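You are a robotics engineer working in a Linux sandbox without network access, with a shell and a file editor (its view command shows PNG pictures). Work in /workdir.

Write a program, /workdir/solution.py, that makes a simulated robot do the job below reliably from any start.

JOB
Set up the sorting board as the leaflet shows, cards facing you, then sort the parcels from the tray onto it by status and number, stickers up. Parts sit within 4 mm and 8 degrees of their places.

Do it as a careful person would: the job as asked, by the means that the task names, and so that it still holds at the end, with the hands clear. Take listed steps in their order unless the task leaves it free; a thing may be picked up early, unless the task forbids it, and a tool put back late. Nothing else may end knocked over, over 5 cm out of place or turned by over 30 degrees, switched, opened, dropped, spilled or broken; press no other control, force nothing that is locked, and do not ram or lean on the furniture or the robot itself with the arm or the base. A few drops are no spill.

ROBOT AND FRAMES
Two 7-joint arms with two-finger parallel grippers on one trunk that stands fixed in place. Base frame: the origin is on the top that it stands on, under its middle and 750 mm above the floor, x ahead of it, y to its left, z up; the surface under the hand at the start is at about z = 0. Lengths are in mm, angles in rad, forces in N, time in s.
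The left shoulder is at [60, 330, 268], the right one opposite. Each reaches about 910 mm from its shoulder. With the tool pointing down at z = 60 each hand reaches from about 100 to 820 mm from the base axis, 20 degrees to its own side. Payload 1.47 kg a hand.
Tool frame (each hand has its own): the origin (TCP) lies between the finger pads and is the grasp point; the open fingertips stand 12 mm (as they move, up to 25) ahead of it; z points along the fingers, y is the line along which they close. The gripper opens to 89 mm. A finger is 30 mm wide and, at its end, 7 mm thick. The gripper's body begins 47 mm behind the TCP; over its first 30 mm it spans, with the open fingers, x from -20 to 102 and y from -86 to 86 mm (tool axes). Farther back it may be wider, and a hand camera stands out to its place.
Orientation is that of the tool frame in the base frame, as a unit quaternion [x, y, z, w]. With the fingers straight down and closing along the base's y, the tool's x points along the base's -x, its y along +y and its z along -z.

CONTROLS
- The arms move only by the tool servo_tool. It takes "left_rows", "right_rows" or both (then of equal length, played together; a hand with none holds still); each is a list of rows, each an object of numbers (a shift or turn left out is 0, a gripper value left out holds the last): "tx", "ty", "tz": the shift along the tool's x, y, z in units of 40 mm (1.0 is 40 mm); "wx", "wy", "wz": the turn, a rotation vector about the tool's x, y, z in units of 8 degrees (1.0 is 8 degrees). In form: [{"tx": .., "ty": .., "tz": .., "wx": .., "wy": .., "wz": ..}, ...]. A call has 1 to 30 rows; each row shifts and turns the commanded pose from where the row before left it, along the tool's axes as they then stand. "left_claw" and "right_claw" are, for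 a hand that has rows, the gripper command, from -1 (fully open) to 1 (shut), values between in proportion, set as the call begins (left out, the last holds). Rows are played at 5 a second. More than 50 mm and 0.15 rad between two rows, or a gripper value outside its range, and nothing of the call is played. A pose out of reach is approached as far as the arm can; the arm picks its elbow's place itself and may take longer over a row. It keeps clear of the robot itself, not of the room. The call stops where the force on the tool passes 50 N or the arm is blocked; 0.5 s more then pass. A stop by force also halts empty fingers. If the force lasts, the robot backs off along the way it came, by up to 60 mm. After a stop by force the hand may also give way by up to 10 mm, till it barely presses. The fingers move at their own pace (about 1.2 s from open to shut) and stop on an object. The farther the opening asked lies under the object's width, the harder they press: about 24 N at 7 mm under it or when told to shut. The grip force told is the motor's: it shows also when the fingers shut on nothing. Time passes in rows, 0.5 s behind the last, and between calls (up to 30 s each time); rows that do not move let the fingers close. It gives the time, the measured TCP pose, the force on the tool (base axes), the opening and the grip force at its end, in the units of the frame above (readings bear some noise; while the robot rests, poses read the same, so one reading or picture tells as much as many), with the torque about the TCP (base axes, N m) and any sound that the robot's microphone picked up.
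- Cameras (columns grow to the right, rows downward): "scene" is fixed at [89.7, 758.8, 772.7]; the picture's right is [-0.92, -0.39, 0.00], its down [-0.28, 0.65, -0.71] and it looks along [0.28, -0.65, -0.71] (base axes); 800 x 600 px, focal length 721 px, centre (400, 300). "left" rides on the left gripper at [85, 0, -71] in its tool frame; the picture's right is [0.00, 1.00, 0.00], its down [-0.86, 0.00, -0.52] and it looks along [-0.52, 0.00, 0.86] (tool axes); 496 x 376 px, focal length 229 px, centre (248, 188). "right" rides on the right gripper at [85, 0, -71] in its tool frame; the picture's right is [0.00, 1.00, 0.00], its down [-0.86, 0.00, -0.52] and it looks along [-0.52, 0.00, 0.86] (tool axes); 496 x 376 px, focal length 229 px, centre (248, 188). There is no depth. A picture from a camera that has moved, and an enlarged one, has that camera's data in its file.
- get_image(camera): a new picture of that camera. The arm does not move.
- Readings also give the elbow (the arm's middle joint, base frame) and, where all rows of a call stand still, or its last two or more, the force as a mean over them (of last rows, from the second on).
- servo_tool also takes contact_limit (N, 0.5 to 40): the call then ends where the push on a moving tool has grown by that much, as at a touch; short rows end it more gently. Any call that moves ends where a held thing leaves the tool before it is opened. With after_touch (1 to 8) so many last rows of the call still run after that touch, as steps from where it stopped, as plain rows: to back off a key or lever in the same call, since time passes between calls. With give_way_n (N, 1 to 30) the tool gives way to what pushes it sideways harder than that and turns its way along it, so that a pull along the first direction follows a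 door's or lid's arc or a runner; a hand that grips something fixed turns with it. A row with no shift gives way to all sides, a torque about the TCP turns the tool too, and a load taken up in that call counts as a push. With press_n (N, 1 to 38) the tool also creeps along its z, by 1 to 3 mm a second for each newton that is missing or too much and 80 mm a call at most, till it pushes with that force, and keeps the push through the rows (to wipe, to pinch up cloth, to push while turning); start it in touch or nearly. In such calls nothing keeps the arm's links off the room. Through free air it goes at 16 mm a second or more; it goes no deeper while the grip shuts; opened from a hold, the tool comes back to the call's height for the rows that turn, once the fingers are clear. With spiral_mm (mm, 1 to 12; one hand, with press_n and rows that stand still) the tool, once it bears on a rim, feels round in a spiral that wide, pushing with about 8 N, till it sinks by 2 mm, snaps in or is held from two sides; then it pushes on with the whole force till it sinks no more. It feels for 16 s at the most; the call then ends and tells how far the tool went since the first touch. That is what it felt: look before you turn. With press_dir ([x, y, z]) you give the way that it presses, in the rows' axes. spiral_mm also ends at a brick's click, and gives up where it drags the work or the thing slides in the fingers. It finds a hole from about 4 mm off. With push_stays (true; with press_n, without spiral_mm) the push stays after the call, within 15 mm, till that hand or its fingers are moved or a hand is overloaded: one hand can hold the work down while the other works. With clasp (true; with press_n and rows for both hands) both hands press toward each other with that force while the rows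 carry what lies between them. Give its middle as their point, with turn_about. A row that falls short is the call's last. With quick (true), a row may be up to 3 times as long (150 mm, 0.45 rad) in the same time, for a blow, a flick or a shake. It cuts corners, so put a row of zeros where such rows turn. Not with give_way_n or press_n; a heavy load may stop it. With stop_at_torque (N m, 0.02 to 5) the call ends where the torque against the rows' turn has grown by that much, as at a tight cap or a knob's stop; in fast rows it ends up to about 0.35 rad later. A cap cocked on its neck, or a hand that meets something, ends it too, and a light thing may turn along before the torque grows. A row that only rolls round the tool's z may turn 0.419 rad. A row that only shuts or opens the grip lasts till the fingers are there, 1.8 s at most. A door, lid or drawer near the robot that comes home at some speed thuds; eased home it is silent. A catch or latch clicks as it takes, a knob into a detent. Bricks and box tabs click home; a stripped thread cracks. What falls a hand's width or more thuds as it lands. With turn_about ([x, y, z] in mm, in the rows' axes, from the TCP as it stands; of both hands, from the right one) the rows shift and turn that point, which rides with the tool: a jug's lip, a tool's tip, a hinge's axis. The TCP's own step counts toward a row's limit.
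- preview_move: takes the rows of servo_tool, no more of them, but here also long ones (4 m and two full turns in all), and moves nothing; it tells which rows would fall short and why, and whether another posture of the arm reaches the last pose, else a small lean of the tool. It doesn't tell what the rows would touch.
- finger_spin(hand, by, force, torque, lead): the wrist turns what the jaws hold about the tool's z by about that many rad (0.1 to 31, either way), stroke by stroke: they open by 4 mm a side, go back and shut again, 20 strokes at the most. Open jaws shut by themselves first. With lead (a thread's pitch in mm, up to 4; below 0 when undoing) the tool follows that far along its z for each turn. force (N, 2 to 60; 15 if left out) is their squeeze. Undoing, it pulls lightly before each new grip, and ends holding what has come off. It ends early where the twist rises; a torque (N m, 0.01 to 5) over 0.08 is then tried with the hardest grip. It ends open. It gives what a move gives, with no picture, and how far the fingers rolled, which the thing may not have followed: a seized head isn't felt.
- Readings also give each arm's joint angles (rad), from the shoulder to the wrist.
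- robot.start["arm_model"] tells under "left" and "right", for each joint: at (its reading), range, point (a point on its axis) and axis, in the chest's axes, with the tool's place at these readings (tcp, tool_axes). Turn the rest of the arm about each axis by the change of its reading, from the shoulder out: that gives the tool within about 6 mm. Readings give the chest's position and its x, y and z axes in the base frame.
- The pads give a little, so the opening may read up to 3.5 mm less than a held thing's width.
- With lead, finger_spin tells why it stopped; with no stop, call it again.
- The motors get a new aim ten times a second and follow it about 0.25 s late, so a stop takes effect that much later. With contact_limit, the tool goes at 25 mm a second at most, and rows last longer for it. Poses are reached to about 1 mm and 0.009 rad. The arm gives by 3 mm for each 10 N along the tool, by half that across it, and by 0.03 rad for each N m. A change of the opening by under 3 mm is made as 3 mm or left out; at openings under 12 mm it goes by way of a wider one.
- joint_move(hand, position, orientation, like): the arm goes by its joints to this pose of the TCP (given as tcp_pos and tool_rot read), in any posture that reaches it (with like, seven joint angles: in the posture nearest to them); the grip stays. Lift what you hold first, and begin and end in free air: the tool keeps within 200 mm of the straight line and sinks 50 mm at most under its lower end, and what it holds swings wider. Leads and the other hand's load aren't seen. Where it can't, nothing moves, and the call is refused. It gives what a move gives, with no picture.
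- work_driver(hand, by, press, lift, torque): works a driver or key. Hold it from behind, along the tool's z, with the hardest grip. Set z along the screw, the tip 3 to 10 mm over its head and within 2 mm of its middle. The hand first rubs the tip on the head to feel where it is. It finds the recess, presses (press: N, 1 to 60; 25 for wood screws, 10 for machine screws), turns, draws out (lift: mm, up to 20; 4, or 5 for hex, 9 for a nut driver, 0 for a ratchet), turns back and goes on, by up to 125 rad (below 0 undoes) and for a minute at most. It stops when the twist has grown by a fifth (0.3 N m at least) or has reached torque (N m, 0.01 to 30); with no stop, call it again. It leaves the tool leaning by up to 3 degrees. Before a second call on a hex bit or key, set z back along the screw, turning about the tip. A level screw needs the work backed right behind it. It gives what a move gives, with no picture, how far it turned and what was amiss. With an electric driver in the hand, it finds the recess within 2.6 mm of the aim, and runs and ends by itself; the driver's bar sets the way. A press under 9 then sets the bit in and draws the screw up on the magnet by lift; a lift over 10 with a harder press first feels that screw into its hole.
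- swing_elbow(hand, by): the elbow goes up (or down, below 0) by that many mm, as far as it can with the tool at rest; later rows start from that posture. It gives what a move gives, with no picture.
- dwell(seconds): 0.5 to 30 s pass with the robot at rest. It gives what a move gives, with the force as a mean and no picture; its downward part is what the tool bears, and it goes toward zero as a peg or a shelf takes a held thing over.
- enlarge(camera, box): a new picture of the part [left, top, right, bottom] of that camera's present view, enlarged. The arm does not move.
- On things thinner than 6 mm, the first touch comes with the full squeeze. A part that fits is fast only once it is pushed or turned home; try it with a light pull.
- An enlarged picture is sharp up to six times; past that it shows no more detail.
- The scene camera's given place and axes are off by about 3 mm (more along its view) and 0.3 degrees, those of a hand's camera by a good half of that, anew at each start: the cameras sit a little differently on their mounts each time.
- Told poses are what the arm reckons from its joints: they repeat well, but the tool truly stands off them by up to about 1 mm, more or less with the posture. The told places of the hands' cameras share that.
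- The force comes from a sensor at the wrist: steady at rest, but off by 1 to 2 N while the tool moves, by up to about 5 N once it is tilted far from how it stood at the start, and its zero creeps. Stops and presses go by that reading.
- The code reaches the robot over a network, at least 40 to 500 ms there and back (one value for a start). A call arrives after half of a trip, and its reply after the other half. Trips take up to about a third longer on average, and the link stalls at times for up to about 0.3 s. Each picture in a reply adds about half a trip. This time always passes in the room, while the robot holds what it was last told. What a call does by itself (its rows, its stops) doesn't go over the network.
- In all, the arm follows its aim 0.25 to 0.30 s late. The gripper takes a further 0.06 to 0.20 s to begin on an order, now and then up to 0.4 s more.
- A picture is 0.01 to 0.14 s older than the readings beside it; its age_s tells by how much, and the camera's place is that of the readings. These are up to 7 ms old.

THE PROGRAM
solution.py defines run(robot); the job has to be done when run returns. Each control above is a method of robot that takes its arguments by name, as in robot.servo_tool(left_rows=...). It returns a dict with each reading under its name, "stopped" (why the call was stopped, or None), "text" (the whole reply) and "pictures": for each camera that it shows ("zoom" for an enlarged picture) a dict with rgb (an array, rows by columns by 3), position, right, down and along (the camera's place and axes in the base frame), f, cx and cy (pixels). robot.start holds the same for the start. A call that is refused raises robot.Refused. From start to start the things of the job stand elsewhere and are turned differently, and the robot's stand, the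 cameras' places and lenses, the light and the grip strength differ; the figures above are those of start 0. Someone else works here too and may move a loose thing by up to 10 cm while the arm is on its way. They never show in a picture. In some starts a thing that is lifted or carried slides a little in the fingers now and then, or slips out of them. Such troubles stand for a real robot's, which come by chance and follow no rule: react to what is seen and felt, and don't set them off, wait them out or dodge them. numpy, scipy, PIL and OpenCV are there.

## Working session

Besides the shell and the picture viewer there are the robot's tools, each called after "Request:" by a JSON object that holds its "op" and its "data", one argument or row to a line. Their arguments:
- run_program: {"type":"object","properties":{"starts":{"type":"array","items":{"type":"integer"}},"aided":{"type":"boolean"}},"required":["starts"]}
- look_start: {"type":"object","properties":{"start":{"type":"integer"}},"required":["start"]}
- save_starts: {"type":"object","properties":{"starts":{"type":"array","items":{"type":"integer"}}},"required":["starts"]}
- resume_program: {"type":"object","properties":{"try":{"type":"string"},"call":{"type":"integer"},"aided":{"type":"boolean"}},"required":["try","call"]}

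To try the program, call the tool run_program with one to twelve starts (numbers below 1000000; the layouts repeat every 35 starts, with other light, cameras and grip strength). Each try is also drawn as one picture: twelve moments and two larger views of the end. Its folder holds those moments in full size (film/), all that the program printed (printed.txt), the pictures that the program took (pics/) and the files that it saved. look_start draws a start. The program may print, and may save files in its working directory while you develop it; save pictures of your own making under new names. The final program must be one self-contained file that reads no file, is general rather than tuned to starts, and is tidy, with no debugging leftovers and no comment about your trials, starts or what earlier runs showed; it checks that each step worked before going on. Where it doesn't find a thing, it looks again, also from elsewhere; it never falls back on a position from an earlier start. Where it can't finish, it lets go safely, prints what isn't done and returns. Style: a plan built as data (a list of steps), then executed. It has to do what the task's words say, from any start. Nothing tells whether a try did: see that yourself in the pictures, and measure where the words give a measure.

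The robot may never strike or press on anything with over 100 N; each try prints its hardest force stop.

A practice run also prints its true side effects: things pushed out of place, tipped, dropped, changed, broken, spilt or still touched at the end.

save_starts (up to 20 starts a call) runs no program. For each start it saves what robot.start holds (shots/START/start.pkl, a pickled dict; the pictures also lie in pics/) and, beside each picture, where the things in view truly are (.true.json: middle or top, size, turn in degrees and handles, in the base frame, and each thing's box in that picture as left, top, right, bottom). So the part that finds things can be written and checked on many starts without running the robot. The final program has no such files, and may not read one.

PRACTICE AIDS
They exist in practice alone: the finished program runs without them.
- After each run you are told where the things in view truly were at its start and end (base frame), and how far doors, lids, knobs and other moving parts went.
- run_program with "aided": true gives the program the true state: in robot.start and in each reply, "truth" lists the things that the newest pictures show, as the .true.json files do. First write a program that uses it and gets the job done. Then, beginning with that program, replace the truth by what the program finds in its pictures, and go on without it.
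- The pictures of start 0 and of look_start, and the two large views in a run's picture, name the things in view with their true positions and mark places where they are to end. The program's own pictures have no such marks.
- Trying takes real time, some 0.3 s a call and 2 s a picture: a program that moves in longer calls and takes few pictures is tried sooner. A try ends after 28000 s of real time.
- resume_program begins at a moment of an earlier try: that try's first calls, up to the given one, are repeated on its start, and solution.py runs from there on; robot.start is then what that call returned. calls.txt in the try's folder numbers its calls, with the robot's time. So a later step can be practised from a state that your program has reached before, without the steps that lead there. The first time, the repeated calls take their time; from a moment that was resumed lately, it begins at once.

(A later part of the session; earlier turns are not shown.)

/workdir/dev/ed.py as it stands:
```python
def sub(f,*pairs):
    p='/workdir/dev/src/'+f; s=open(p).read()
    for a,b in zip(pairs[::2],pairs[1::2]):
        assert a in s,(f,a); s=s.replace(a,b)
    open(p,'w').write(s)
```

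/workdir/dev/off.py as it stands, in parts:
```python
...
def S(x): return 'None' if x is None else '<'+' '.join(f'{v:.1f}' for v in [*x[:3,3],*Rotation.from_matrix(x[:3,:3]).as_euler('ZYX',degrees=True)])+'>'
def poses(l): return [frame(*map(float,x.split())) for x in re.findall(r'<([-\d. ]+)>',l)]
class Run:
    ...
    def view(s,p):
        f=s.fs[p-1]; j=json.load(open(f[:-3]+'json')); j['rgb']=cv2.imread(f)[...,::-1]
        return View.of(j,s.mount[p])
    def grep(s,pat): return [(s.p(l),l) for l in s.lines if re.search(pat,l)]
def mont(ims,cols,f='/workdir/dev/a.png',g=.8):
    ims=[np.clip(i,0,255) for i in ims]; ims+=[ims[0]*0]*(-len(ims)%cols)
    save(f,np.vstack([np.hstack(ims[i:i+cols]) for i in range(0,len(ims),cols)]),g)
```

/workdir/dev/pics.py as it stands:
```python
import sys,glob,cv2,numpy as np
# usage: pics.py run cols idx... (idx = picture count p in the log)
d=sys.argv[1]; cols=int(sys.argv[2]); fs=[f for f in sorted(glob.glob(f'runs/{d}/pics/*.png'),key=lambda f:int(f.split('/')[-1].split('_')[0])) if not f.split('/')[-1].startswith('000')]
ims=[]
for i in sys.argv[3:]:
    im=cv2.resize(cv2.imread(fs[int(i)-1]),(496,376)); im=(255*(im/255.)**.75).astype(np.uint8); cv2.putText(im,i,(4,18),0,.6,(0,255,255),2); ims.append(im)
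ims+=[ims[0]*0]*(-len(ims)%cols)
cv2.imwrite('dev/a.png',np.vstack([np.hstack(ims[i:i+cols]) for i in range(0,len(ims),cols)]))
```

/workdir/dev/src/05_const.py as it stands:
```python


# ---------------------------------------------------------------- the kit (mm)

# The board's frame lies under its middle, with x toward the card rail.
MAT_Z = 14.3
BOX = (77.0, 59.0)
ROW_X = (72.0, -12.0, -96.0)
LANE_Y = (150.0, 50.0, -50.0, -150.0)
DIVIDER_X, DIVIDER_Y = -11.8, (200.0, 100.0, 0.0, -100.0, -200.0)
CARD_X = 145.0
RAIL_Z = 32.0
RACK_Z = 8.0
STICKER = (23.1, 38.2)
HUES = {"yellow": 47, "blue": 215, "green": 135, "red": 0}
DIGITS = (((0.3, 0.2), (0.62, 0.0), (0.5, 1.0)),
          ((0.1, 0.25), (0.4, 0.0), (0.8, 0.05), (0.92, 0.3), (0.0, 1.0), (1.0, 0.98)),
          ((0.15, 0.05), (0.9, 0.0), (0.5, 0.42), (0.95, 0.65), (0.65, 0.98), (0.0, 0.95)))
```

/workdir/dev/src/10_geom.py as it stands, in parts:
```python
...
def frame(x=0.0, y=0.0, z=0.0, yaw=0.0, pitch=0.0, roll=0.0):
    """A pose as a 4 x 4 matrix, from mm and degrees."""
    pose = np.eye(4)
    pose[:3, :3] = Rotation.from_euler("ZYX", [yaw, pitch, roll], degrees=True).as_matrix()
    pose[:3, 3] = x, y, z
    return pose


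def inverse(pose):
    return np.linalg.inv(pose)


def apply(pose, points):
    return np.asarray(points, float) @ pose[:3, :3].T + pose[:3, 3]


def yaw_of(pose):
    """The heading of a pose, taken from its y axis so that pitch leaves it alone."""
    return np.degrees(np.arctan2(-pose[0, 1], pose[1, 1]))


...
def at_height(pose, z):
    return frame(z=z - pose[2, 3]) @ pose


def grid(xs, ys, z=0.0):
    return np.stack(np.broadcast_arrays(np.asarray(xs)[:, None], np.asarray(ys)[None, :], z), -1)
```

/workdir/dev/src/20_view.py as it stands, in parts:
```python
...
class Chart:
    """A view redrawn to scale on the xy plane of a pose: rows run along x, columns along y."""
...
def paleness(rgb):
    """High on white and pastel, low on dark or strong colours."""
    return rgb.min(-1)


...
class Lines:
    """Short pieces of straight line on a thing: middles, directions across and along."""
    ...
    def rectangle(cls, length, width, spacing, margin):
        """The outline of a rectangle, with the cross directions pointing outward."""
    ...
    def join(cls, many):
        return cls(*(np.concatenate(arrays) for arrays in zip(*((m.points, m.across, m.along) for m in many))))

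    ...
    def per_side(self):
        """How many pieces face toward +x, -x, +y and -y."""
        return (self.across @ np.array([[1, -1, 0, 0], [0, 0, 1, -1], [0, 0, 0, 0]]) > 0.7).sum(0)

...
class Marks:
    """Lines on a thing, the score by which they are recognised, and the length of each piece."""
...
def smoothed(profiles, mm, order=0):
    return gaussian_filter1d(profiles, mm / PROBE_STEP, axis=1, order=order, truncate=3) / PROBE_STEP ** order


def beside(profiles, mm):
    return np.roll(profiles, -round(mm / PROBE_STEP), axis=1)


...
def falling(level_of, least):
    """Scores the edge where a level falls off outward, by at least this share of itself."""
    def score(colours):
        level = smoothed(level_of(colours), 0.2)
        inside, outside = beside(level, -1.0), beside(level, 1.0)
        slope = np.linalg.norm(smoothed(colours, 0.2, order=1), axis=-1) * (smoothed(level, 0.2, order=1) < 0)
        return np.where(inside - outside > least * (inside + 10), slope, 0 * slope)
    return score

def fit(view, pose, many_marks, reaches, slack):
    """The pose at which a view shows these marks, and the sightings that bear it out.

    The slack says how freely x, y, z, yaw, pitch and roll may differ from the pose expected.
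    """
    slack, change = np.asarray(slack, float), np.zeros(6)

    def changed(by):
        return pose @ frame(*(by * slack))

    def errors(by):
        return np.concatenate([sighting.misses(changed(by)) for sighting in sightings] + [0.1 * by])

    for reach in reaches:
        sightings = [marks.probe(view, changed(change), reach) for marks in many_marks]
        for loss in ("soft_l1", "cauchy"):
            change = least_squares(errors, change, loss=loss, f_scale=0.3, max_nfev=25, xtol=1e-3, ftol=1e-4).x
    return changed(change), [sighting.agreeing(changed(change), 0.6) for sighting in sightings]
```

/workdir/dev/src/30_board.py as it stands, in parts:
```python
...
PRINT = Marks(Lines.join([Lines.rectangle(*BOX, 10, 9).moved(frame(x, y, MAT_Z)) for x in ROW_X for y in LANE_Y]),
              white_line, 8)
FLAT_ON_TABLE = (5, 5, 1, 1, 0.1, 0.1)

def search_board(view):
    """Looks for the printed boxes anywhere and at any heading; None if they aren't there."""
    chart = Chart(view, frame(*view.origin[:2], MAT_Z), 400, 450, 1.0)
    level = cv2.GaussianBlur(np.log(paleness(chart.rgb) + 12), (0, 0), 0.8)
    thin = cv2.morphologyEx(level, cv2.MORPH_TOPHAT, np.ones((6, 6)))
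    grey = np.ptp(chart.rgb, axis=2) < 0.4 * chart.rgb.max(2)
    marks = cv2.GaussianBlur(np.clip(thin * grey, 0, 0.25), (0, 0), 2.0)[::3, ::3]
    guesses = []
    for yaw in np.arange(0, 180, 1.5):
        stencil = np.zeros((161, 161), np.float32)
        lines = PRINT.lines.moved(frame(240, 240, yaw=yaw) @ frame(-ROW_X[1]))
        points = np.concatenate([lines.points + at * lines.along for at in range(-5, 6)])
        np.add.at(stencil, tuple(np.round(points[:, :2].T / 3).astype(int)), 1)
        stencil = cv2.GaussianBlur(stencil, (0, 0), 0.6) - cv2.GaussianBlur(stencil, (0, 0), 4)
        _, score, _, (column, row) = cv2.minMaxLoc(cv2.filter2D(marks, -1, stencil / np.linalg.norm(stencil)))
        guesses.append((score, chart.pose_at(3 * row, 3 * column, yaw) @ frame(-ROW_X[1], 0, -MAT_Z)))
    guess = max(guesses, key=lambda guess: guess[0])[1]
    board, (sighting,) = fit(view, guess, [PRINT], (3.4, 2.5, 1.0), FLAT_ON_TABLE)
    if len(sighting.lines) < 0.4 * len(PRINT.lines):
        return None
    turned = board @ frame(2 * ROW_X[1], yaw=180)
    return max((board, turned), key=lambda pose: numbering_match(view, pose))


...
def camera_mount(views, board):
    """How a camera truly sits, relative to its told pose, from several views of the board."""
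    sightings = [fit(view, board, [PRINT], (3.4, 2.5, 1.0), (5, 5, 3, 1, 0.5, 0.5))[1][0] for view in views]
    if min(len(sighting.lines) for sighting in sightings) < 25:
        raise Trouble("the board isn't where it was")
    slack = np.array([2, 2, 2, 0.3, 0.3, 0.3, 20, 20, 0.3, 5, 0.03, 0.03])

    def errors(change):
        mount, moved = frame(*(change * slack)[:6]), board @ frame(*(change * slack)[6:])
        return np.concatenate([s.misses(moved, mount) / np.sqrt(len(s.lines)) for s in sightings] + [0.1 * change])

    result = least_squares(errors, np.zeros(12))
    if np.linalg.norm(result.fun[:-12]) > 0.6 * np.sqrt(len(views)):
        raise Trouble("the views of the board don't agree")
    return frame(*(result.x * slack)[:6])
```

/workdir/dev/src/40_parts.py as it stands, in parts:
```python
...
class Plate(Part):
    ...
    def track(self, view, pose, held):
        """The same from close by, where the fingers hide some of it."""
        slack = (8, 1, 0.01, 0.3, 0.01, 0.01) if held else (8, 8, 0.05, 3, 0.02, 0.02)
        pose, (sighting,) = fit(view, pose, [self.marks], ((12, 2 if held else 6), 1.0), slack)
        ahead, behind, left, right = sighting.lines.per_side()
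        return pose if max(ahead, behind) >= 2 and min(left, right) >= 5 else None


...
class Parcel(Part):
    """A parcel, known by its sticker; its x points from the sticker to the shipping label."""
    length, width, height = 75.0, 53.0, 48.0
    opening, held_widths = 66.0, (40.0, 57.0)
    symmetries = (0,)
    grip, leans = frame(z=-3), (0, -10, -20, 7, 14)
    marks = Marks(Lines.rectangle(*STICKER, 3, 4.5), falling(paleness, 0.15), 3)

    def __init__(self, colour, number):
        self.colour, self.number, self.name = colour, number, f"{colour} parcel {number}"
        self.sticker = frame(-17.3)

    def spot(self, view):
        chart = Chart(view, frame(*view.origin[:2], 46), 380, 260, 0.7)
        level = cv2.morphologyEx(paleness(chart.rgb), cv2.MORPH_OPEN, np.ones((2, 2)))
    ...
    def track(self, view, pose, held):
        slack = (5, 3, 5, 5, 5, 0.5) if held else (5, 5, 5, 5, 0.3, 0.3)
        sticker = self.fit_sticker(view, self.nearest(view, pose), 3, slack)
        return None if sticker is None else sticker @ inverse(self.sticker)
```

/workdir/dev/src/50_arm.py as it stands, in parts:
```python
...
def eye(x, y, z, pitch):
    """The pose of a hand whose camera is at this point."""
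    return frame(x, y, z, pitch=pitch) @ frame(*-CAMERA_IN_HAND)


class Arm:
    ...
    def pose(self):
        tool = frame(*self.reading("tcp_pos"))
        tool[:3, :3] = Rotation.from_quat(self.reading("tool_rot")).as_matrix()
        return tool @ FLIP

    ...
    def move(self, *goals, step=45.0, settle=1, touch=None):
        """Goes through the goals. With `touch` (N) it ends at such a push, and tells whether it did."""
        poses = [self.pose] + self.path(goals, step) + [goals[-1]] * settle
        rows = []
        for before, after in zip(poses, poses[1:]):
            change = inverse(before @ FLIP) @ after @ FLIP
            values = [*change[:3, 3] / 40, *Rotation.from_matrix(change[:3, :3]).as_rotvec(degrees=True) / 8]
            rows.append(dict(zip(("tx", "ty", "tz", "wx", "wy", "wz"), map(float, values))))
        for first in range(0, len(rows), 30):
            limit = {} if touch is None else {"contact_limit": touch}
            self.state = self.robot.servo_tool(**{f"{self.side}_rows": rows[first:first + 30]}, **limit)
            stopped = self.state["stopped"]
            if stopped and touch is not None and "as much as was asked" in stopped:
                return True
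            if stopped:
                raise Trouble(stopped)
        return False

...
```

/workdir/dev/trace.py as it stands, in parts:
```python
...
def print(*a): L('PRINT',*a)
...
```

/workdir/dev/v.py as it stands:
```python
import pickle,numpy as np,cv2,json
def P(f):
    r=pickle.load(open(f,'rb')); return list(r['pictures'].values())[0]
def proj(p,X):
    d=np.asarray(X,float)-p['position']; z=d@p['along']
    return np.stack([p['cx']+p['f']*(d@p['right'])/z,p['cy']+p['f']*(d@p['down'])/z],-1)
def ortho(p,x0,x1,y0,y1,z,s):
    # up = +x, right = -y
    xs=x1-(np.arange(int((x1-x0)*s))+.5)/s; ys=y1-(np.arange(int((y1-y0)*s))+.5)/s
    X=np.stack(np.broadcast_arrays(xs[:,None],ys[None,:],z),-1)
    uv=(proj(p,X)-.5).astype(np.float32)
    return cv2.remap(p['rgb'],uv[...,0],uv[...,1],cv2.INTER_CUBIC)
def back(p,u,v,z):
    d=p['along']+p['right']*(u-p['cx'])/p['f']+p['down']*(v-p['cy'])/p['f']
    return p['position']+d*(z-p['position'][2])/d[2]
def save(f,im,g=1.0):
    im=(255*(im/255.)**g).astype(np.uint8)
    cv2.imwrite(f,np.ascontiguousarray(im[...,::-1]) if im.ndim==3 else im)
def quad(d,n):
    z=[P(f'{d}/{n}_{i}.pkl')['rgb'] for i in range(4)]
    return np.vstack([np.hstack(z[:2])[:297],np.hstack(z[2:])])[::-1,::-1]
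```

View /workdir/dev/a.png

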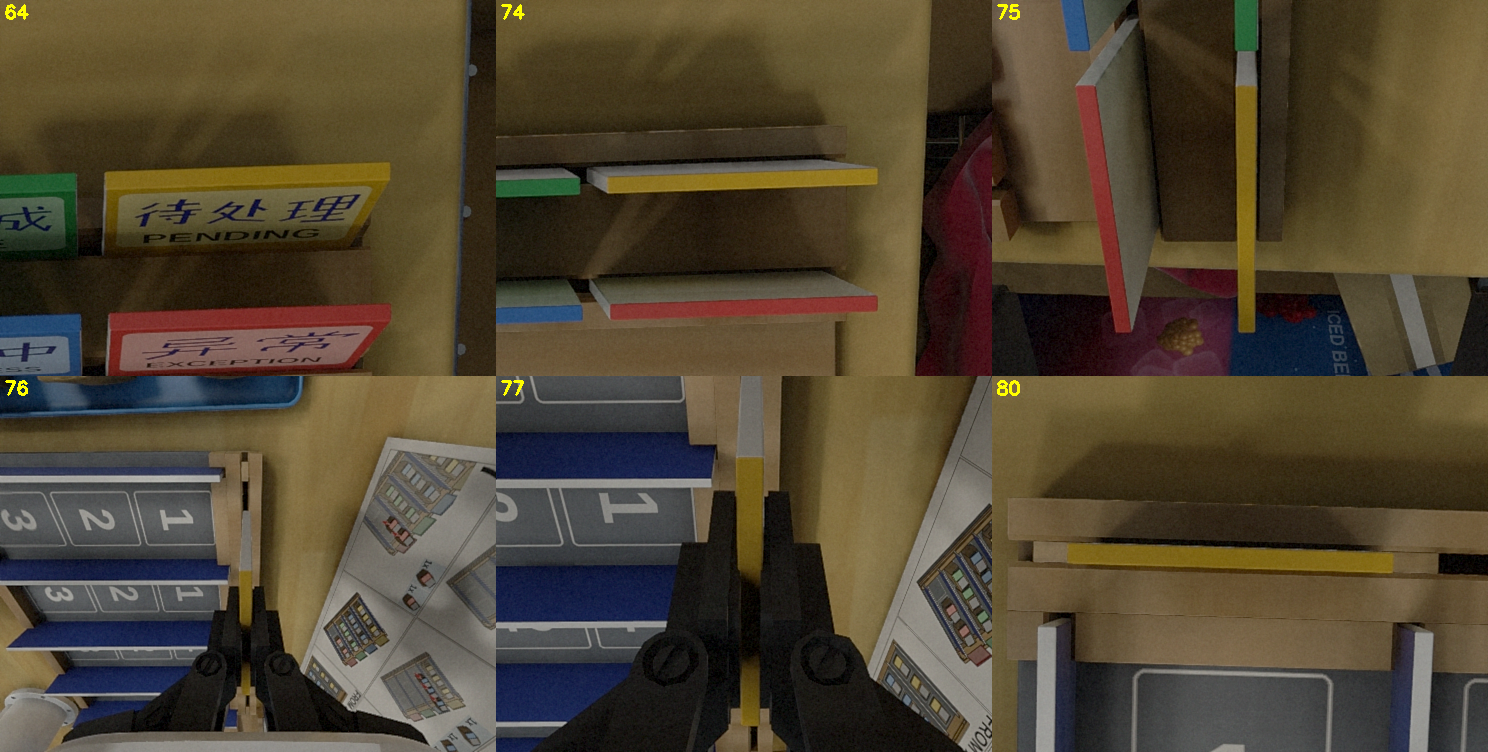

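```bash
cd /workdir/dev && grep -m3 'TRUTH small' ../runs/012_start0/log.txt; cat > t3.py <<'E'
from off import *
def greyness(rgb): return 255*(rgb[...,2]+8)/(rgb[...,0]+8)
edge=Lines.rectangle(0,28,2,0); edge=edge[edge.across[:,0]>.5]
M=Marks(edge,falling(greyness,.15),2)
ims=[];E=[]
for d in ('011_start8','012_start0','012_start3','012_start25','012_start29'):
    R=Run(d)
    for p,l in R.grep(r' pick .*parcel'):
        w=l.split(); part=Parcel(w[4],int(w[6])); pose=poses(l)[0]; v=R.view(p)
        q=part.track(v,pose,False)
        if q is None: print(d,p,'none'); continue
        st=q@part.sticker
        e,(s,)=fit(v,st@frame(49.5),[M],(8,1),(5,.01,.01,5,.01,.01))
        dd=(inverse(st)@e); L=dd[0,3]+21.3; c=st@frame(L/2-17.7)
        T=[np.array(t.split('TRUTH')[1].split()[2:10],float) for k,t in R.grep('TRUTH small') if k<=p]
        T=[t for t in T if np.hypot(*(t[:2]-c[:2,3]))<15 and t[2]<45]
        if T:
            t=T[0]; err=apply(inverse(c),t[:3]+[0,0,t[7]/2]); E.append([L-max(t[5:7]),*err])
        if len(s.lines)<13 or (T and abs(E[-1][0])>1.2): print(d[4:],p,part.name,len(s.lines),S(dd),np.array(E[-1]) if T else '')
E=np.array(E); print(len(E),E.mean(0),E.std(0),abs(E).max(0))
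E
python3 t3.py
```

```text
[0s c0 p0]    TRUTH small parcel 249.0 193.0 28.0 -91.0 0 49.0 67.0 48.0
[0s c0 p0]    TRUTH small parcel 249.0 349.0 22.0 -86.0 0 53.0 74.0 36.0
[0s c0 p0]    TRUTH small parcel 355.0 349.0 27.0 -88.0 0 51.0 68.0 46.0
start8 203 yellow parcel 3 15 <43.5 0.0 0.0 -0.1 -0.0 -0.0> [ -2.21 -11.1    1.02 -13.49]
start0 154 yellow parcel 3 15 <43.5 0.0 0.0 -0.2 0.0 -0.0> [ -2.23 -10.26  -0.5  -13.65]
start0 172 blue parcel 2 15 <52.4 0.0 -0.0 4.5 -0.0 0.0> [-1.35 -4.05  1.12 -7.1 ]
start3 171 yellow parcel 3 15 <43.7 -0.0 0.0 0.5 -0.0 0.0> [ -2.04 -10.19   0.66 -13.49]
start25 293 yellow parcel 3 15 <43.7 0.0 0.0 -0.1 -0.0 -0.0> [ -1.98 -10.8   -0.33 -11.32]
start29 176 yellow parcel 3 15 <43.5 0.0 0.0 -0.0 -0.0 -0.0> [ -2.2  -10.03  -0.86 -11.11]
30 [-0.5  -1.46  0.71 -2.64] [0.77 4.14 0.88 4.76] [ 2.23 11.1   2.15 13.65]
```

```bash
cd /workdir && python3 dev/pics.py 012_start0 3 154 156 172; grep -E 'p15[2-6]\]' runs/012_start0/log.txt | grep -E 'fit|find|in_hand' | cut -c1-170
```

```text
[660s c403 p153]    fit <229.2 191.7 46.0 0.0 0.0 0.0> -> (<231.4 193.2 51.6 -0.5 0.3 0.2>, ([10 10  5  5]))
[660s c403 p153]    find  yellow parcel 3 -> <248.7 193.0 51.5 -0.5 0.3 0.2>
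[667s c406 p154]    fit <231.8 193.2 51.6 -0.5 0.3 0.2> -> (<232.7 193.2 52.6 -0.4 0.4 0.2>, ([10 10  5  5]))
[680s c413 p155]    fit <323.8 -96.2 0.0 -1.5 0.0 0.0> -> (<323.7 -96.4 0.0 -1.5 0.1 0.0>, ([12 11 15 19], [ 0  0 13 12], [ 0  0 11 11], [ 0  3 12 10], [0 0 0 0], [0 0 0 
[680s c414 p156]    fit <214.5 55.8 151.8 -1.2 0.2 -0.2> -> (<215.1 55.7 152.2 -0.7 -0.3 -0.3>, ([10 10  5  5]))
[680s c414 p156]    in_hand  yellow parcel 3 <-0.5 0.4 2.5 0.2 -0.1 0.0> -> <-0.4 0.0 3.0 0.0 -0.5 0.0>
```

View /workdir/dev/a.png

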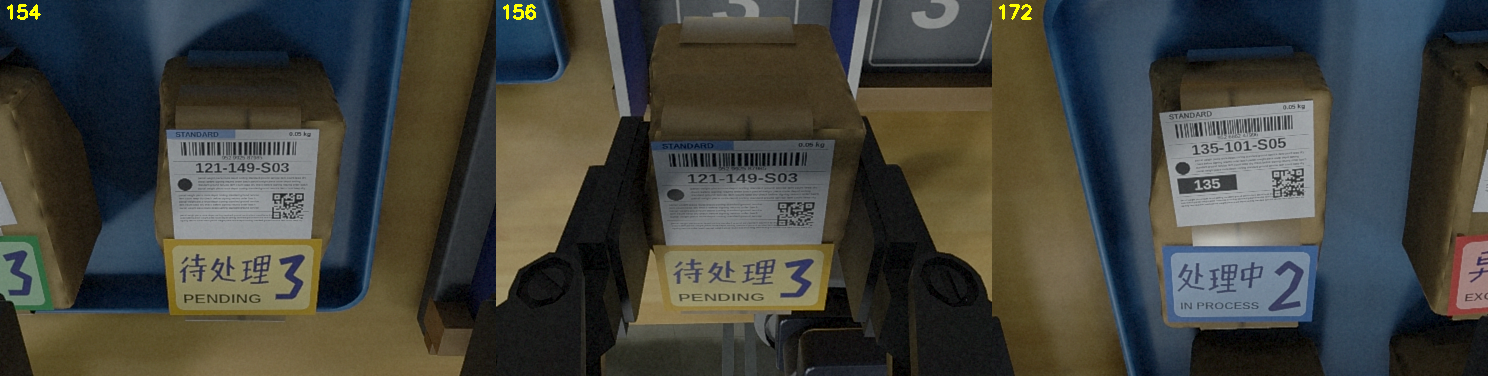

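```bash
cd /workdir/dev && python3 - <<'E'
from ed import sub
sub('20_view.py','''        return np.where(inside - outside > least * (inside + 10), slope, 0 * slope)''','''        return slope * (inside - outside) * (inside - outside > least * (inside + 10))''')
E
python3 t3.py
```

```text
start29 176 yellow parcel 3 15 <44.4 0.0 0.0 -0.1 -0.0 -0.0> [-1.27 -4.95 -1.97 -5.63]
30 [-0.2   0.18  0.61 -0.8 ] [0.29 1.51 1.02 1.78] [1.27 5.45 2.16 6.39]
```

```bash
cd /workdir/dev && cat >> t3.py <<'E'
print(np.round(E[:,3],1))
R=Run('012_start29'); v=R.view(176); l=[l for p,l in R.grep(r' pick .*parcel') if p==176][0]
st=poses(l)[0]@frame(-17.3); ch=Chart(v,st,22,28,.1); mont([ch.rgb[::-1,::-1]],1); print(np.round(ch.rgb[300:400:5,270:290].mean(1)).astype(int).T); print(np.round(ch.rgb[210:230,440:540:5].mean(0)).astype(int).T)
E
python3 t3.py
```

```text
start29 176 yellow parcel 3 15 <44.4 0.0 0.0 -0.1 -0.0 -0.0> [-1.27 -4.95 -1.97 -5.63]
30 [-0.2   0.18  0.61 -0.8 ] [0.29 1.51 1.02 1.78] [1.27 5.45 2.16 6.39]
[-1.6 -1.4 -1.4 -1.1 -1.9 -1.6 -0.5 -0.7 -0.3 -0.1  0.3  0.5 -1.7 -1.4 -1.5 -1.  -1.8 -1.8 -0.1  0.1 -6.4  0.3 -0.4 -0.1  1.3  1.6 -5.6  2.   1.4  1.2]
[[117 117 117 117 117 120 107 104 106 104 114 120 118 118 119 121 121 122 123 124]
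 [110 110 110 110 111 110  90  82  83  84 104 120 122 122 122 124 125 126 126 127]
 [ 71  71  71  71  72  69  38  18  17  37  86 121 127 127 127 129 130 130 131 132]]
[[145 145  99  49 130 152 152 152 155 135 138 139 140  78   9   5   5   5   4   5]
 [136 137  94  47 124 142 142 143 139 110 109 110 113  62   9  10  11  11  10  11]
 [ 90  98  84  56 100  98  95  95  87  45  37  37  45  26   9  18  19  20  19  19]]
```

View /workdir/dev/a.png

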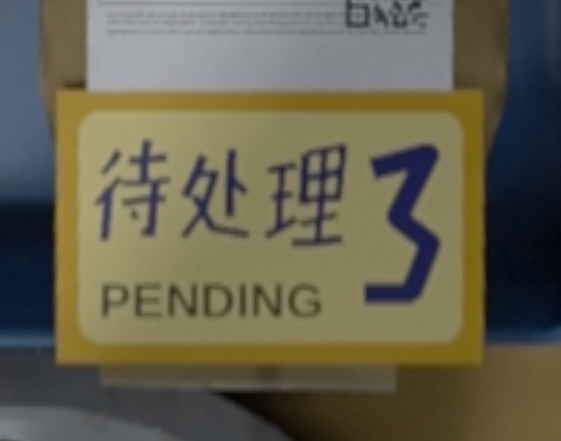

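```bash
cd /workdir/dev && python3 - <<'E'
from ed import sub
sub('20_view.py','''def fit(view''','''def panel_edge(colours):
    """Scores the edge between a pale panel and its border, and not the border's outer one."""
    level = smoothed(paleness(colours), 0.4)
    return falling(paleness, 0.15)(colours) * (beside(level, -1.0) > 0.82 * np.fmax.accumulate(level, axis=1))


def fit(view''')
sub('40_parts.py','falling(paleness, 0.15), 3)','panel_edge, 3)')
E
sed -i '/^R=Run(.012_start29/,$d' t3.py; echo 'print(np.round(E[:,1],1))' >> t3.py; python3 t3.py
```

```text
30 [-0.13  0.56  0.68 -0.33] [0.11 0.45 0.89 1.18] [0.4  1.38 2.16 1.97]
[-1.6 -1.4 -1.4 -1.1 -1.9 -1.6 -0.5 -0.7 -0.3 -0.1  0.3  0.5 -1.7 -1.4 -1.5 -1.  -1.8 -1.8 -0.1  0.1  0.3  0.3 -0.4 -0.1  1.3  1.6  1.6  2.   1.4  1.2]
[ 0.6  0.5  0.3  0.3  0.3  0.3  0.4  0.8  0.7  1.   0.9  0.6  1.4  1.1  1.1  1.2  1.4  1.3  0.3  0.4  0.5  0.8  0.3  0.3 -0.1  0.2  0.4 -0.2 -0.3 -0.1]
```

```bash
cd /workdir/dev && cat > t3.py <<'E'
from off import *
for d in ('011_start8','012_start0','012_start3','012_start25','012_start29'):
    R=Run(d); out=[]
    for i,l in enumerate(R.lines):
        if 'track_board' in l:
            f=[k for k in R.lines[:i] if ' fit ' in k][-1]
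            a=np.array([list(map(int,x.split())) for x in re.findall(r'\[([\d ]+)\]',f)])
            out.append(f"{a[0,:2].sum()}+{a[1:,:2].sum()}/{a[0,2:].sum()}"+('!' if 'False' in l else ''))
    print(d,' '.join(out[-32:]))
E
python3 t3.py; cd ..; grep -E 'track_board' runs/012_start0/log.txt | tail -4
```

```text
011_start8 58+18/72 55+10/63 82+24/109 56+8/76 85+23/108 51+7/59 84+22/104 53+4/61 32+6/43 59+18/81 34+6/45 56+16/78 29+10/37 58+15/67 27+3/29 59+15/58 18+3/19 49+9/53 28+6/45 59+23/85 37+10/32 67+20/96 25+6/39 63+12/94 20+26/29 50+27/93 31+7/29 56+22/100 22+6/23 49+12/83 5+3/3 5+3/5
012_start0 45+13/61 56+18/72 64+42/77 84+68/108 56+37/63 86+73/108 52+45/74 62+67/78 35+34/46 59+68/79 28+100/44 55+111/67 26+2/34 53+58/60 23+3/34 49+9/53 30+131/46 57+156/80 37+5/47 62+72/76 23+6/45 53+12/74 18+120/30 56+123/87 32+15/36 63+68/94 18+6/26 52+12/89 16+101/18 31+74/67 12+11/16 42+45/75
012_start3 47+15/66 63+18/72 60+34/76 87+70/108 50+35/60 84+75/118 56+37/63 79+73/117 32+6/45 58+20/82 29+77/45 52+77/66 29+4/37 54+60/64 20+3/32 48+9/54 33+82/47 61+91/81 38+10/45 64+62/82 24+6/40 57+12/78 23+90/33 57+82/102 30+9/34 59+62/109 21+6/25 50+12/100 4+57/7 29+62/68 14+8/7 41+39/75
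012_start25 40+37/70 54+65/73 49+34/63 67+70/91 49+34/64 72+70/91 33+3/42 51+18/74 13+101/43 29+99/32 9+3/23! 6+3/18! 29+92/40 47+105/50 38+102/49 47+99/51 32+2/51 46+63/45 16+0/26 48+9/40 23+1/32 41+9/42 20+87/31 58+108/89 24+1/40 47+81/87 20+0/32 36+2/68 3+57/11 37+58/66 10+3/13! 11+3/14!
012_start29 44+12/70 51+18/72 56+35/74 75+72/114 46+32/60 82+76/122 49+32/60 75+67/119 31+6/43 55+22/88 26+55/45 55+68/66 24+2/31 50+46/55 17+3/34 45+9/58 30+65/38 60+76/84 39+9/34 63+56/81 23+6/38 65+12/76 19+90/27 52+102/97 30+11/35 57+77/94 21+6/25 46+15/92 2+57/9 27+58/64 9+7/6 36+39/71
[986s c591 p218]    track_board   -> True
[1002s c601 p221]    track_board   -> True
[1028s c616 p227]    track_board   -> True
[1044s c626 p230]    track_board   -> True
```

```bash
cd /workdir && for s in 0 3 25 29; do awk '/>> put .*card/{f=1} />> put .*parcel/{f=0} f' runs/012_start$s/log.txt | grep -E 'TOUCH|inspect|PRINT' | sed -E 's/q \[.*\] stopped//; s/\(right hand.*//; s/board <.*//; s/contact_limit/c/' | cut -c1-150; done | head -50
```

```text
[358s c214 p77]       . s r 11 {'c': 4} <474.9 50.4 81.7 88.5 -0.1 0.1> F [ 0.1 -0.2  0.9] w 4.70  in row 10 
[367s c221 p80]    inspect yellow card True <1.5 0.4 69.1 0.0 -0.0 0.0> 
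[409s c242 p86]       . s r 10 {'c': 4} <471.8 -49.7 81.5 88.7 -0.1 -0.2> F [ 0.1 -0.1  0.7] w 4.70  in row 9 
[419s c249 p89]    inspect blue card True <1.6 0.0 67.9 0.0 -0.0 0.0> 
[457s c271 p98]       . s r 11 {'c': 4} <470.1 -151.1 81.8 89.0 0.0 0.2> F [-0.5 -0.2  1.4] w 4.70  in row 10 
[466s c278 p101]    inspect green card True <1.8 0.0 67.2 0.4 0.0 0.0> 
[497s c295 p107]       . s r 9 {'c': 6} <467.2 -253.6 97.9 -91.6 -0.2 0.0> F [-0.6 -0.5  1. ] w 4.70  in row 6 
[498s c296 p107]       . s r 16 {'c': 4} <467.4 -253.4 97.8 -91.6 -0.1 -0.1> F [-0.6 -0.4  1.3] w 4.70  in row 3 
[508s c303 p110]    inspect red card False  
[508s c303 p110] PRINT red card: it doesn't sit in its place
[559s c339 p129]       . s r 11 {'c': 4} <466.7 -251.1 84.2 88.1 -0.3 0.2> F [ 0.1 -0.2  0.8] w 4.70  in row 8 
[569s c346 p132]    inspect red card True <1.8 0.8 67.7 -0.3 0.0 -0.0> 
[334s c220 p79]       . s r 11 {'c': 4} <459.1 155.2 83.6 90.8 0.2 -0.2> F [ 0.2 -0.4  1. ] w 4.80  in row 11 
[343s c227 p82]    inspect yellow card True <1.5 0.0 68.2 -0.3 -0.0 -0.0> 
[390s c256 p94]       . s r 11 {'c': 4} <461.1 54.4 83.2 91.0 -0.0 0.2> F [-0.1 -0.4  0.7] w 4.80  in row 10 
[398s c263 p97]    inspect blue card True <1.1 0.4 67.3 -0.2 -0.0 -0.0> 
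[439s c293 p112]       . s r 9 {'c': 6} <463.1 -44.0 97.1 91.0 -0.3 0.2> F [-0.2 -0.3  0.5] w 4.80  in row 9 
[440s c294 p112]       . s r 13 {'c': 4} <463.4 -43.9 97.1 91.0 -0.3 0.2> F [ 0.1 -0.3  0.8] w 4.80  in row 3 
[449s c301 p115]    inspect green card False  
[449s c301 p115] PRINT green card: it doesn't sit in its place
[512s c347 p137]    inspect green card False  
[512s c347 p137] PRINT green card: it doesn't sit in its place
[551s c371 p146]       . s r 10 {'c': 4} <465.1 -144.3 85.0 91.0 0.6 0.1> F [0.  0.  0.4] w 4.80  in row 9 
[560s c378 p149]    inspect red card True <1.6 0.5 68.5 -0.1 -0.0 0.0> 
[364s c306 p132]       . s r 11 {'c': 4} <473.4 155.1 82.1 89.4 0.0 0.0> F [ 0.4 -0.1  0.7] w 4.80  in row 10 
[372s c313 p135]    inspect yellow card True <1.1 -0.5 68.7 -0.1 -0.0 0.0> 
[402s c336 p144]       . s r 11 {'c': 4} <472.5 55.0 82.1 89.4 -0.2 0.0> F [0.1 0.2 0.7] w 4.80  in row 9 
[409s c343 p147]    inspect blue card True <1.3 -0.4 67.1 -0.1 -0.0 0.0> 
[446s c376 p162]       . s r 8 {'c': 6} <472.0 -44.2 95.2 89.7 0.0 0.2> F [0.2 0.4 0.8] w 4.80  in row 8 
[447s c377 p162]       . s r 13 {'c': 4} <472.2 -44.3 95.2 89.6 0.0 0.2> F [0.2 0.  0.9] w 4.80  in row 3 
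[455s c384 p165]    inspect green card False  
[455s c384 p165] PRINT green card: it doesn't sit in its place
[495s c422 p184]       . s r 11 {'c': 4} <471.8 -42.9 89.2 90.0 -0.2 -0.2> F [ 0.  -0.8  0.2] w 4.80  in row 4 
[503s c429 p187]    inspect green card False  
[503s c429 p187] PRINT green card: it doesn't sit in its place
[541s c465 p204]       . s r 11 {'c': 4} <470.9 -143.6 82.1 89.4 0.2 0.1> F [0.5 0.4 0.1] w 4.80  in row 9 
[549s c472 p207]    inspect red card True <1.9 -0.2 68.5 -0.3 0.0 -0.0> 
[282s c204 p67]       . s r 8 {'c': 6} <435.0 163.7 97.4 93.6 -0.3 0.2> F [-0.5  0.3  0.7] w 4.80  in row 8 
[284s c205 p67]       . s r 15 {'c': 4} <435.1 163.8 97.3 93.5 -0.3 -0.0> F [-0.1  0.2  0.6] w 4.80  in row 3 
[292s c212 p70]    inspect yellow card False  
[292s c212 p70] PRINT yellow card: it doesn't sit in its place
[348s c266 p102]       . s r 9 {'c': 6} <434.4 164.2 95.2 93.7 -0.3 -0.0> F [-0.4 -0.1  0.8] w 4.80  in row 9 
[349s c267 p102]       . s r 14 {'c': 4} <434.7 164.0 95.2 93.7 -0.3 -0.0> F [-0.5 -0.2  0.9] w 4.80  in row 3 
[358s c274 p105]    inspect yellow card True <2.8 -0.4 66.8 0.2 -0.0 0.0> 
[394s c296 p112]       . s r 11 {'c': 4} <440.3 64.8 87.2 93.6 0.1 0.2> F [0.  0.  0.9] w 4.30  in row 6 
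[402s c303 p115]    inspect blue card True <2.2 -0.0 67.5 0.4 -0.0 0.0> 
[427s c320 p121]       . s r 8 {'c': 6} <445.8 -34.6 94.9 93.4 -0.1 0.2> F [0.  0.4 0.6] w 4.80  in row 8 
[428s c321 p121]       . s r 14 {'c': 4} <445.9 -34.7 95.0 93.4 -0.1 0.2> F [0.  0.1 0.5] w 4.80  in row 3 
[437s c328 p124]    inspect green card False  
[437s c328 p124] PRINT green card: it doesn't sit in its place
```

```bash
cd /workdir/dev && python3 - <<'E'
from ed import sub
sub('05_const.py','DIVIDER_X, DIVIDER_Y = -11.8','DIVIDER_X, DIVIDER_Y = -12.5')
s=open('src/20_view.py').read()
s+='''

def support(sightings):
    """How many pieces of line that face toward +x, -x, +y and -y were seen."""
    return sum(sighting.lines.per_side() for sighting in sightings)


def best_fit(view, poses, many_marks, reaches, slack):
    """Of the fits that start at these poses, the one that is best borne out."""
    fits = [fit(view, pose, many_marks, reaches, slack) for pose in poses]
    return max(fits, key=lambda result: np.sqrt(support(result[1])).sum())
'''
open('src/20_view.py','w').write(s)
sub('30_board.py','FLAT_ON_TABLE = (5, 5, 1, 1, 0.1, 0.1)','''LOOSELY, FLAT_ON_TABLE = (5, 5, 3, 1, 0.5, 0.5), (5, 5, 0.05, 1, 0.01, 0.01)''',
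'''(3.4, 2.5, 1.0), FLAT_ON_TABLE)''','''(3.4, 2.5, 1.0), LOOSELY)''',
'''    """How a camera truly sits, relative to its told pose, from several views of the board."""
    sightings = [fit(view, board, [PRINT], (3.4, 2.5, 1.0), (5, 5, 3, 1, 0.5, 0.5))[1][0] for view in views]
''','''    """How a camera truly sits relative to its told pose, and the board's pose, from several views."""
    guesses = [board @ frame(x, y) for x, y in product((0, -5, 5), repeat=2)]
    sightings = [best_fit(view, guesses, [PRINT], (3.4, 2.5, 1.0), LOOSELY)[1][0] for view in views]
''',
'''    return frame(*(result.x * slack)[:6])''','''    return frame(*(result.x * slack)[:6]), upright(board @ frame(*(result.x * slack)[6:]))''',
'''    turned = board @ frame(2 * ROW_X[1], yaw=180)
''','''    board = upright(at_height(board, 0))
    turned = board @ frame(2 * ROW_X[1], yaw=180)
''')
sub('10_geom.py','''def grid(''','''def upright(pose):
    return frame(*pose[:3, 3], yaw=yaw_of(pose))


def grid(''')
E
cat > t3.py <<'E'
from off import *
for d in ('012_start0','012_start3','012_start6','012_start14','012_start25','012_start29'):
    R=Run(d); b=poses(R.grep('search_board')[-1][1].split('->')[1])[0]; p0=R.grep('search_board')[-1][0]
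    print(d,S(b),R.grep('TRUTH sorting')[0][1].split('board')[1].strip()); b=upright(at_height(b,0))
    for k in (0,6):
        if p0+k+6>len(R.fs): break
        vs=[]
        for p in range(p0+1+k,p0+7+k): R.mount[p]=np.eye(4); vs.append(R.view(p))
        t=time.time()
        try: m,b=camera_mount(vs,b); print('  ',S(m),S(b),round(time.time()-t,1))
        except Trouble as e: print('  ',e)
E
python3 t3.py
```

```text
012_start0 <325.6 -96.6 -0.2 -1.3 -0.2 0.1> 324.0 -96.0 16.0 -91.0 0 430.0 320.0 32.0
   <-1.7 -0.3 -0.7 0.1 0.1 -0.1> <325.1 -95.4 -0.0 -1.5 0.0 0.0> 7.8
   <1.4 0.8 -2.3 -0.1 -0.1 0.3> <324.4 -96.7 -0.1 -1.6 0.0 0.0> 7.7
012_start3 <316.2 -0.9 1.3 1.1 0.2 0.0> 317.0 1.0 16.0 -89.0 0 430.0 320.0 32.0
   <-1.4 1.6 1.4 -0.0 -0.0 0.2> <316.3 0.6 0.0 1.2 0.0 0.0> 7.5
   <-0.3 0.2 3.1 -0.0 -0.0 0.0> <317.6 1.0 0.1 1.0 0.0 0.0> 8.0
012_start6 <312.6 23.4 -3.9 90.5 0.2 -0.0> 310.0 28.0 16.0 1.0 0 430.0 320.0 32.0
   <-1.3 2.7 -3.3 -0.1 -0.2 -0.0> <310.6 26.6 -0.1 90.6 0.0 0.0> 5.4
012_start14 <327.4 -183.4 0.8 -1.3 -0.1 0.2> 326.0 -186.0 16.0 -91.0 0 430.0 320.0 32.0
   <0.8 0.1 -1.4 0.1 0.2 -0.1> <326.3 -187.0 -0.0 -1.0 0.0 0.0> 5.2
   <1.5 1.2 0.8 -0.0 0.1 -0.0> <325.9 -185.9 -0.0 -1.2 0.0 0.0> 5.9
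012_start25 <326.2 9.6 -0.4 -0.6 -0.2 0.0> 327.0 7.0 16.0 -90.0 0 430.0 320.0 32.0
   <2.8 -1.0 -0.6 -0.1 0.0 -0.1> <326.4 6.6 -0.0 -0.5 0.0 0.0> 5.4
   <0.0 1.7 -2.1 0.1 0.1 0.2> <327.1 5.7 -0.1 -0.5 0.0 0.0> 4.8
012_start29 <297.7 3.1 -1.8 3.2 0.1 0.1> 298.0 4.0 16.0 -87.0 0 430.0 320.0 32.0
   <-1.1 0.7 -1.5 0.1 0.0 0.0> <298.0 3.3 -0.0 3.1 0.0 0.0> 4.7
   <1.0 1.4 4.3 0.0 0.1 0.0> <297.8 4.6 0.0 3.2 0.0 0.0> 4.5
```

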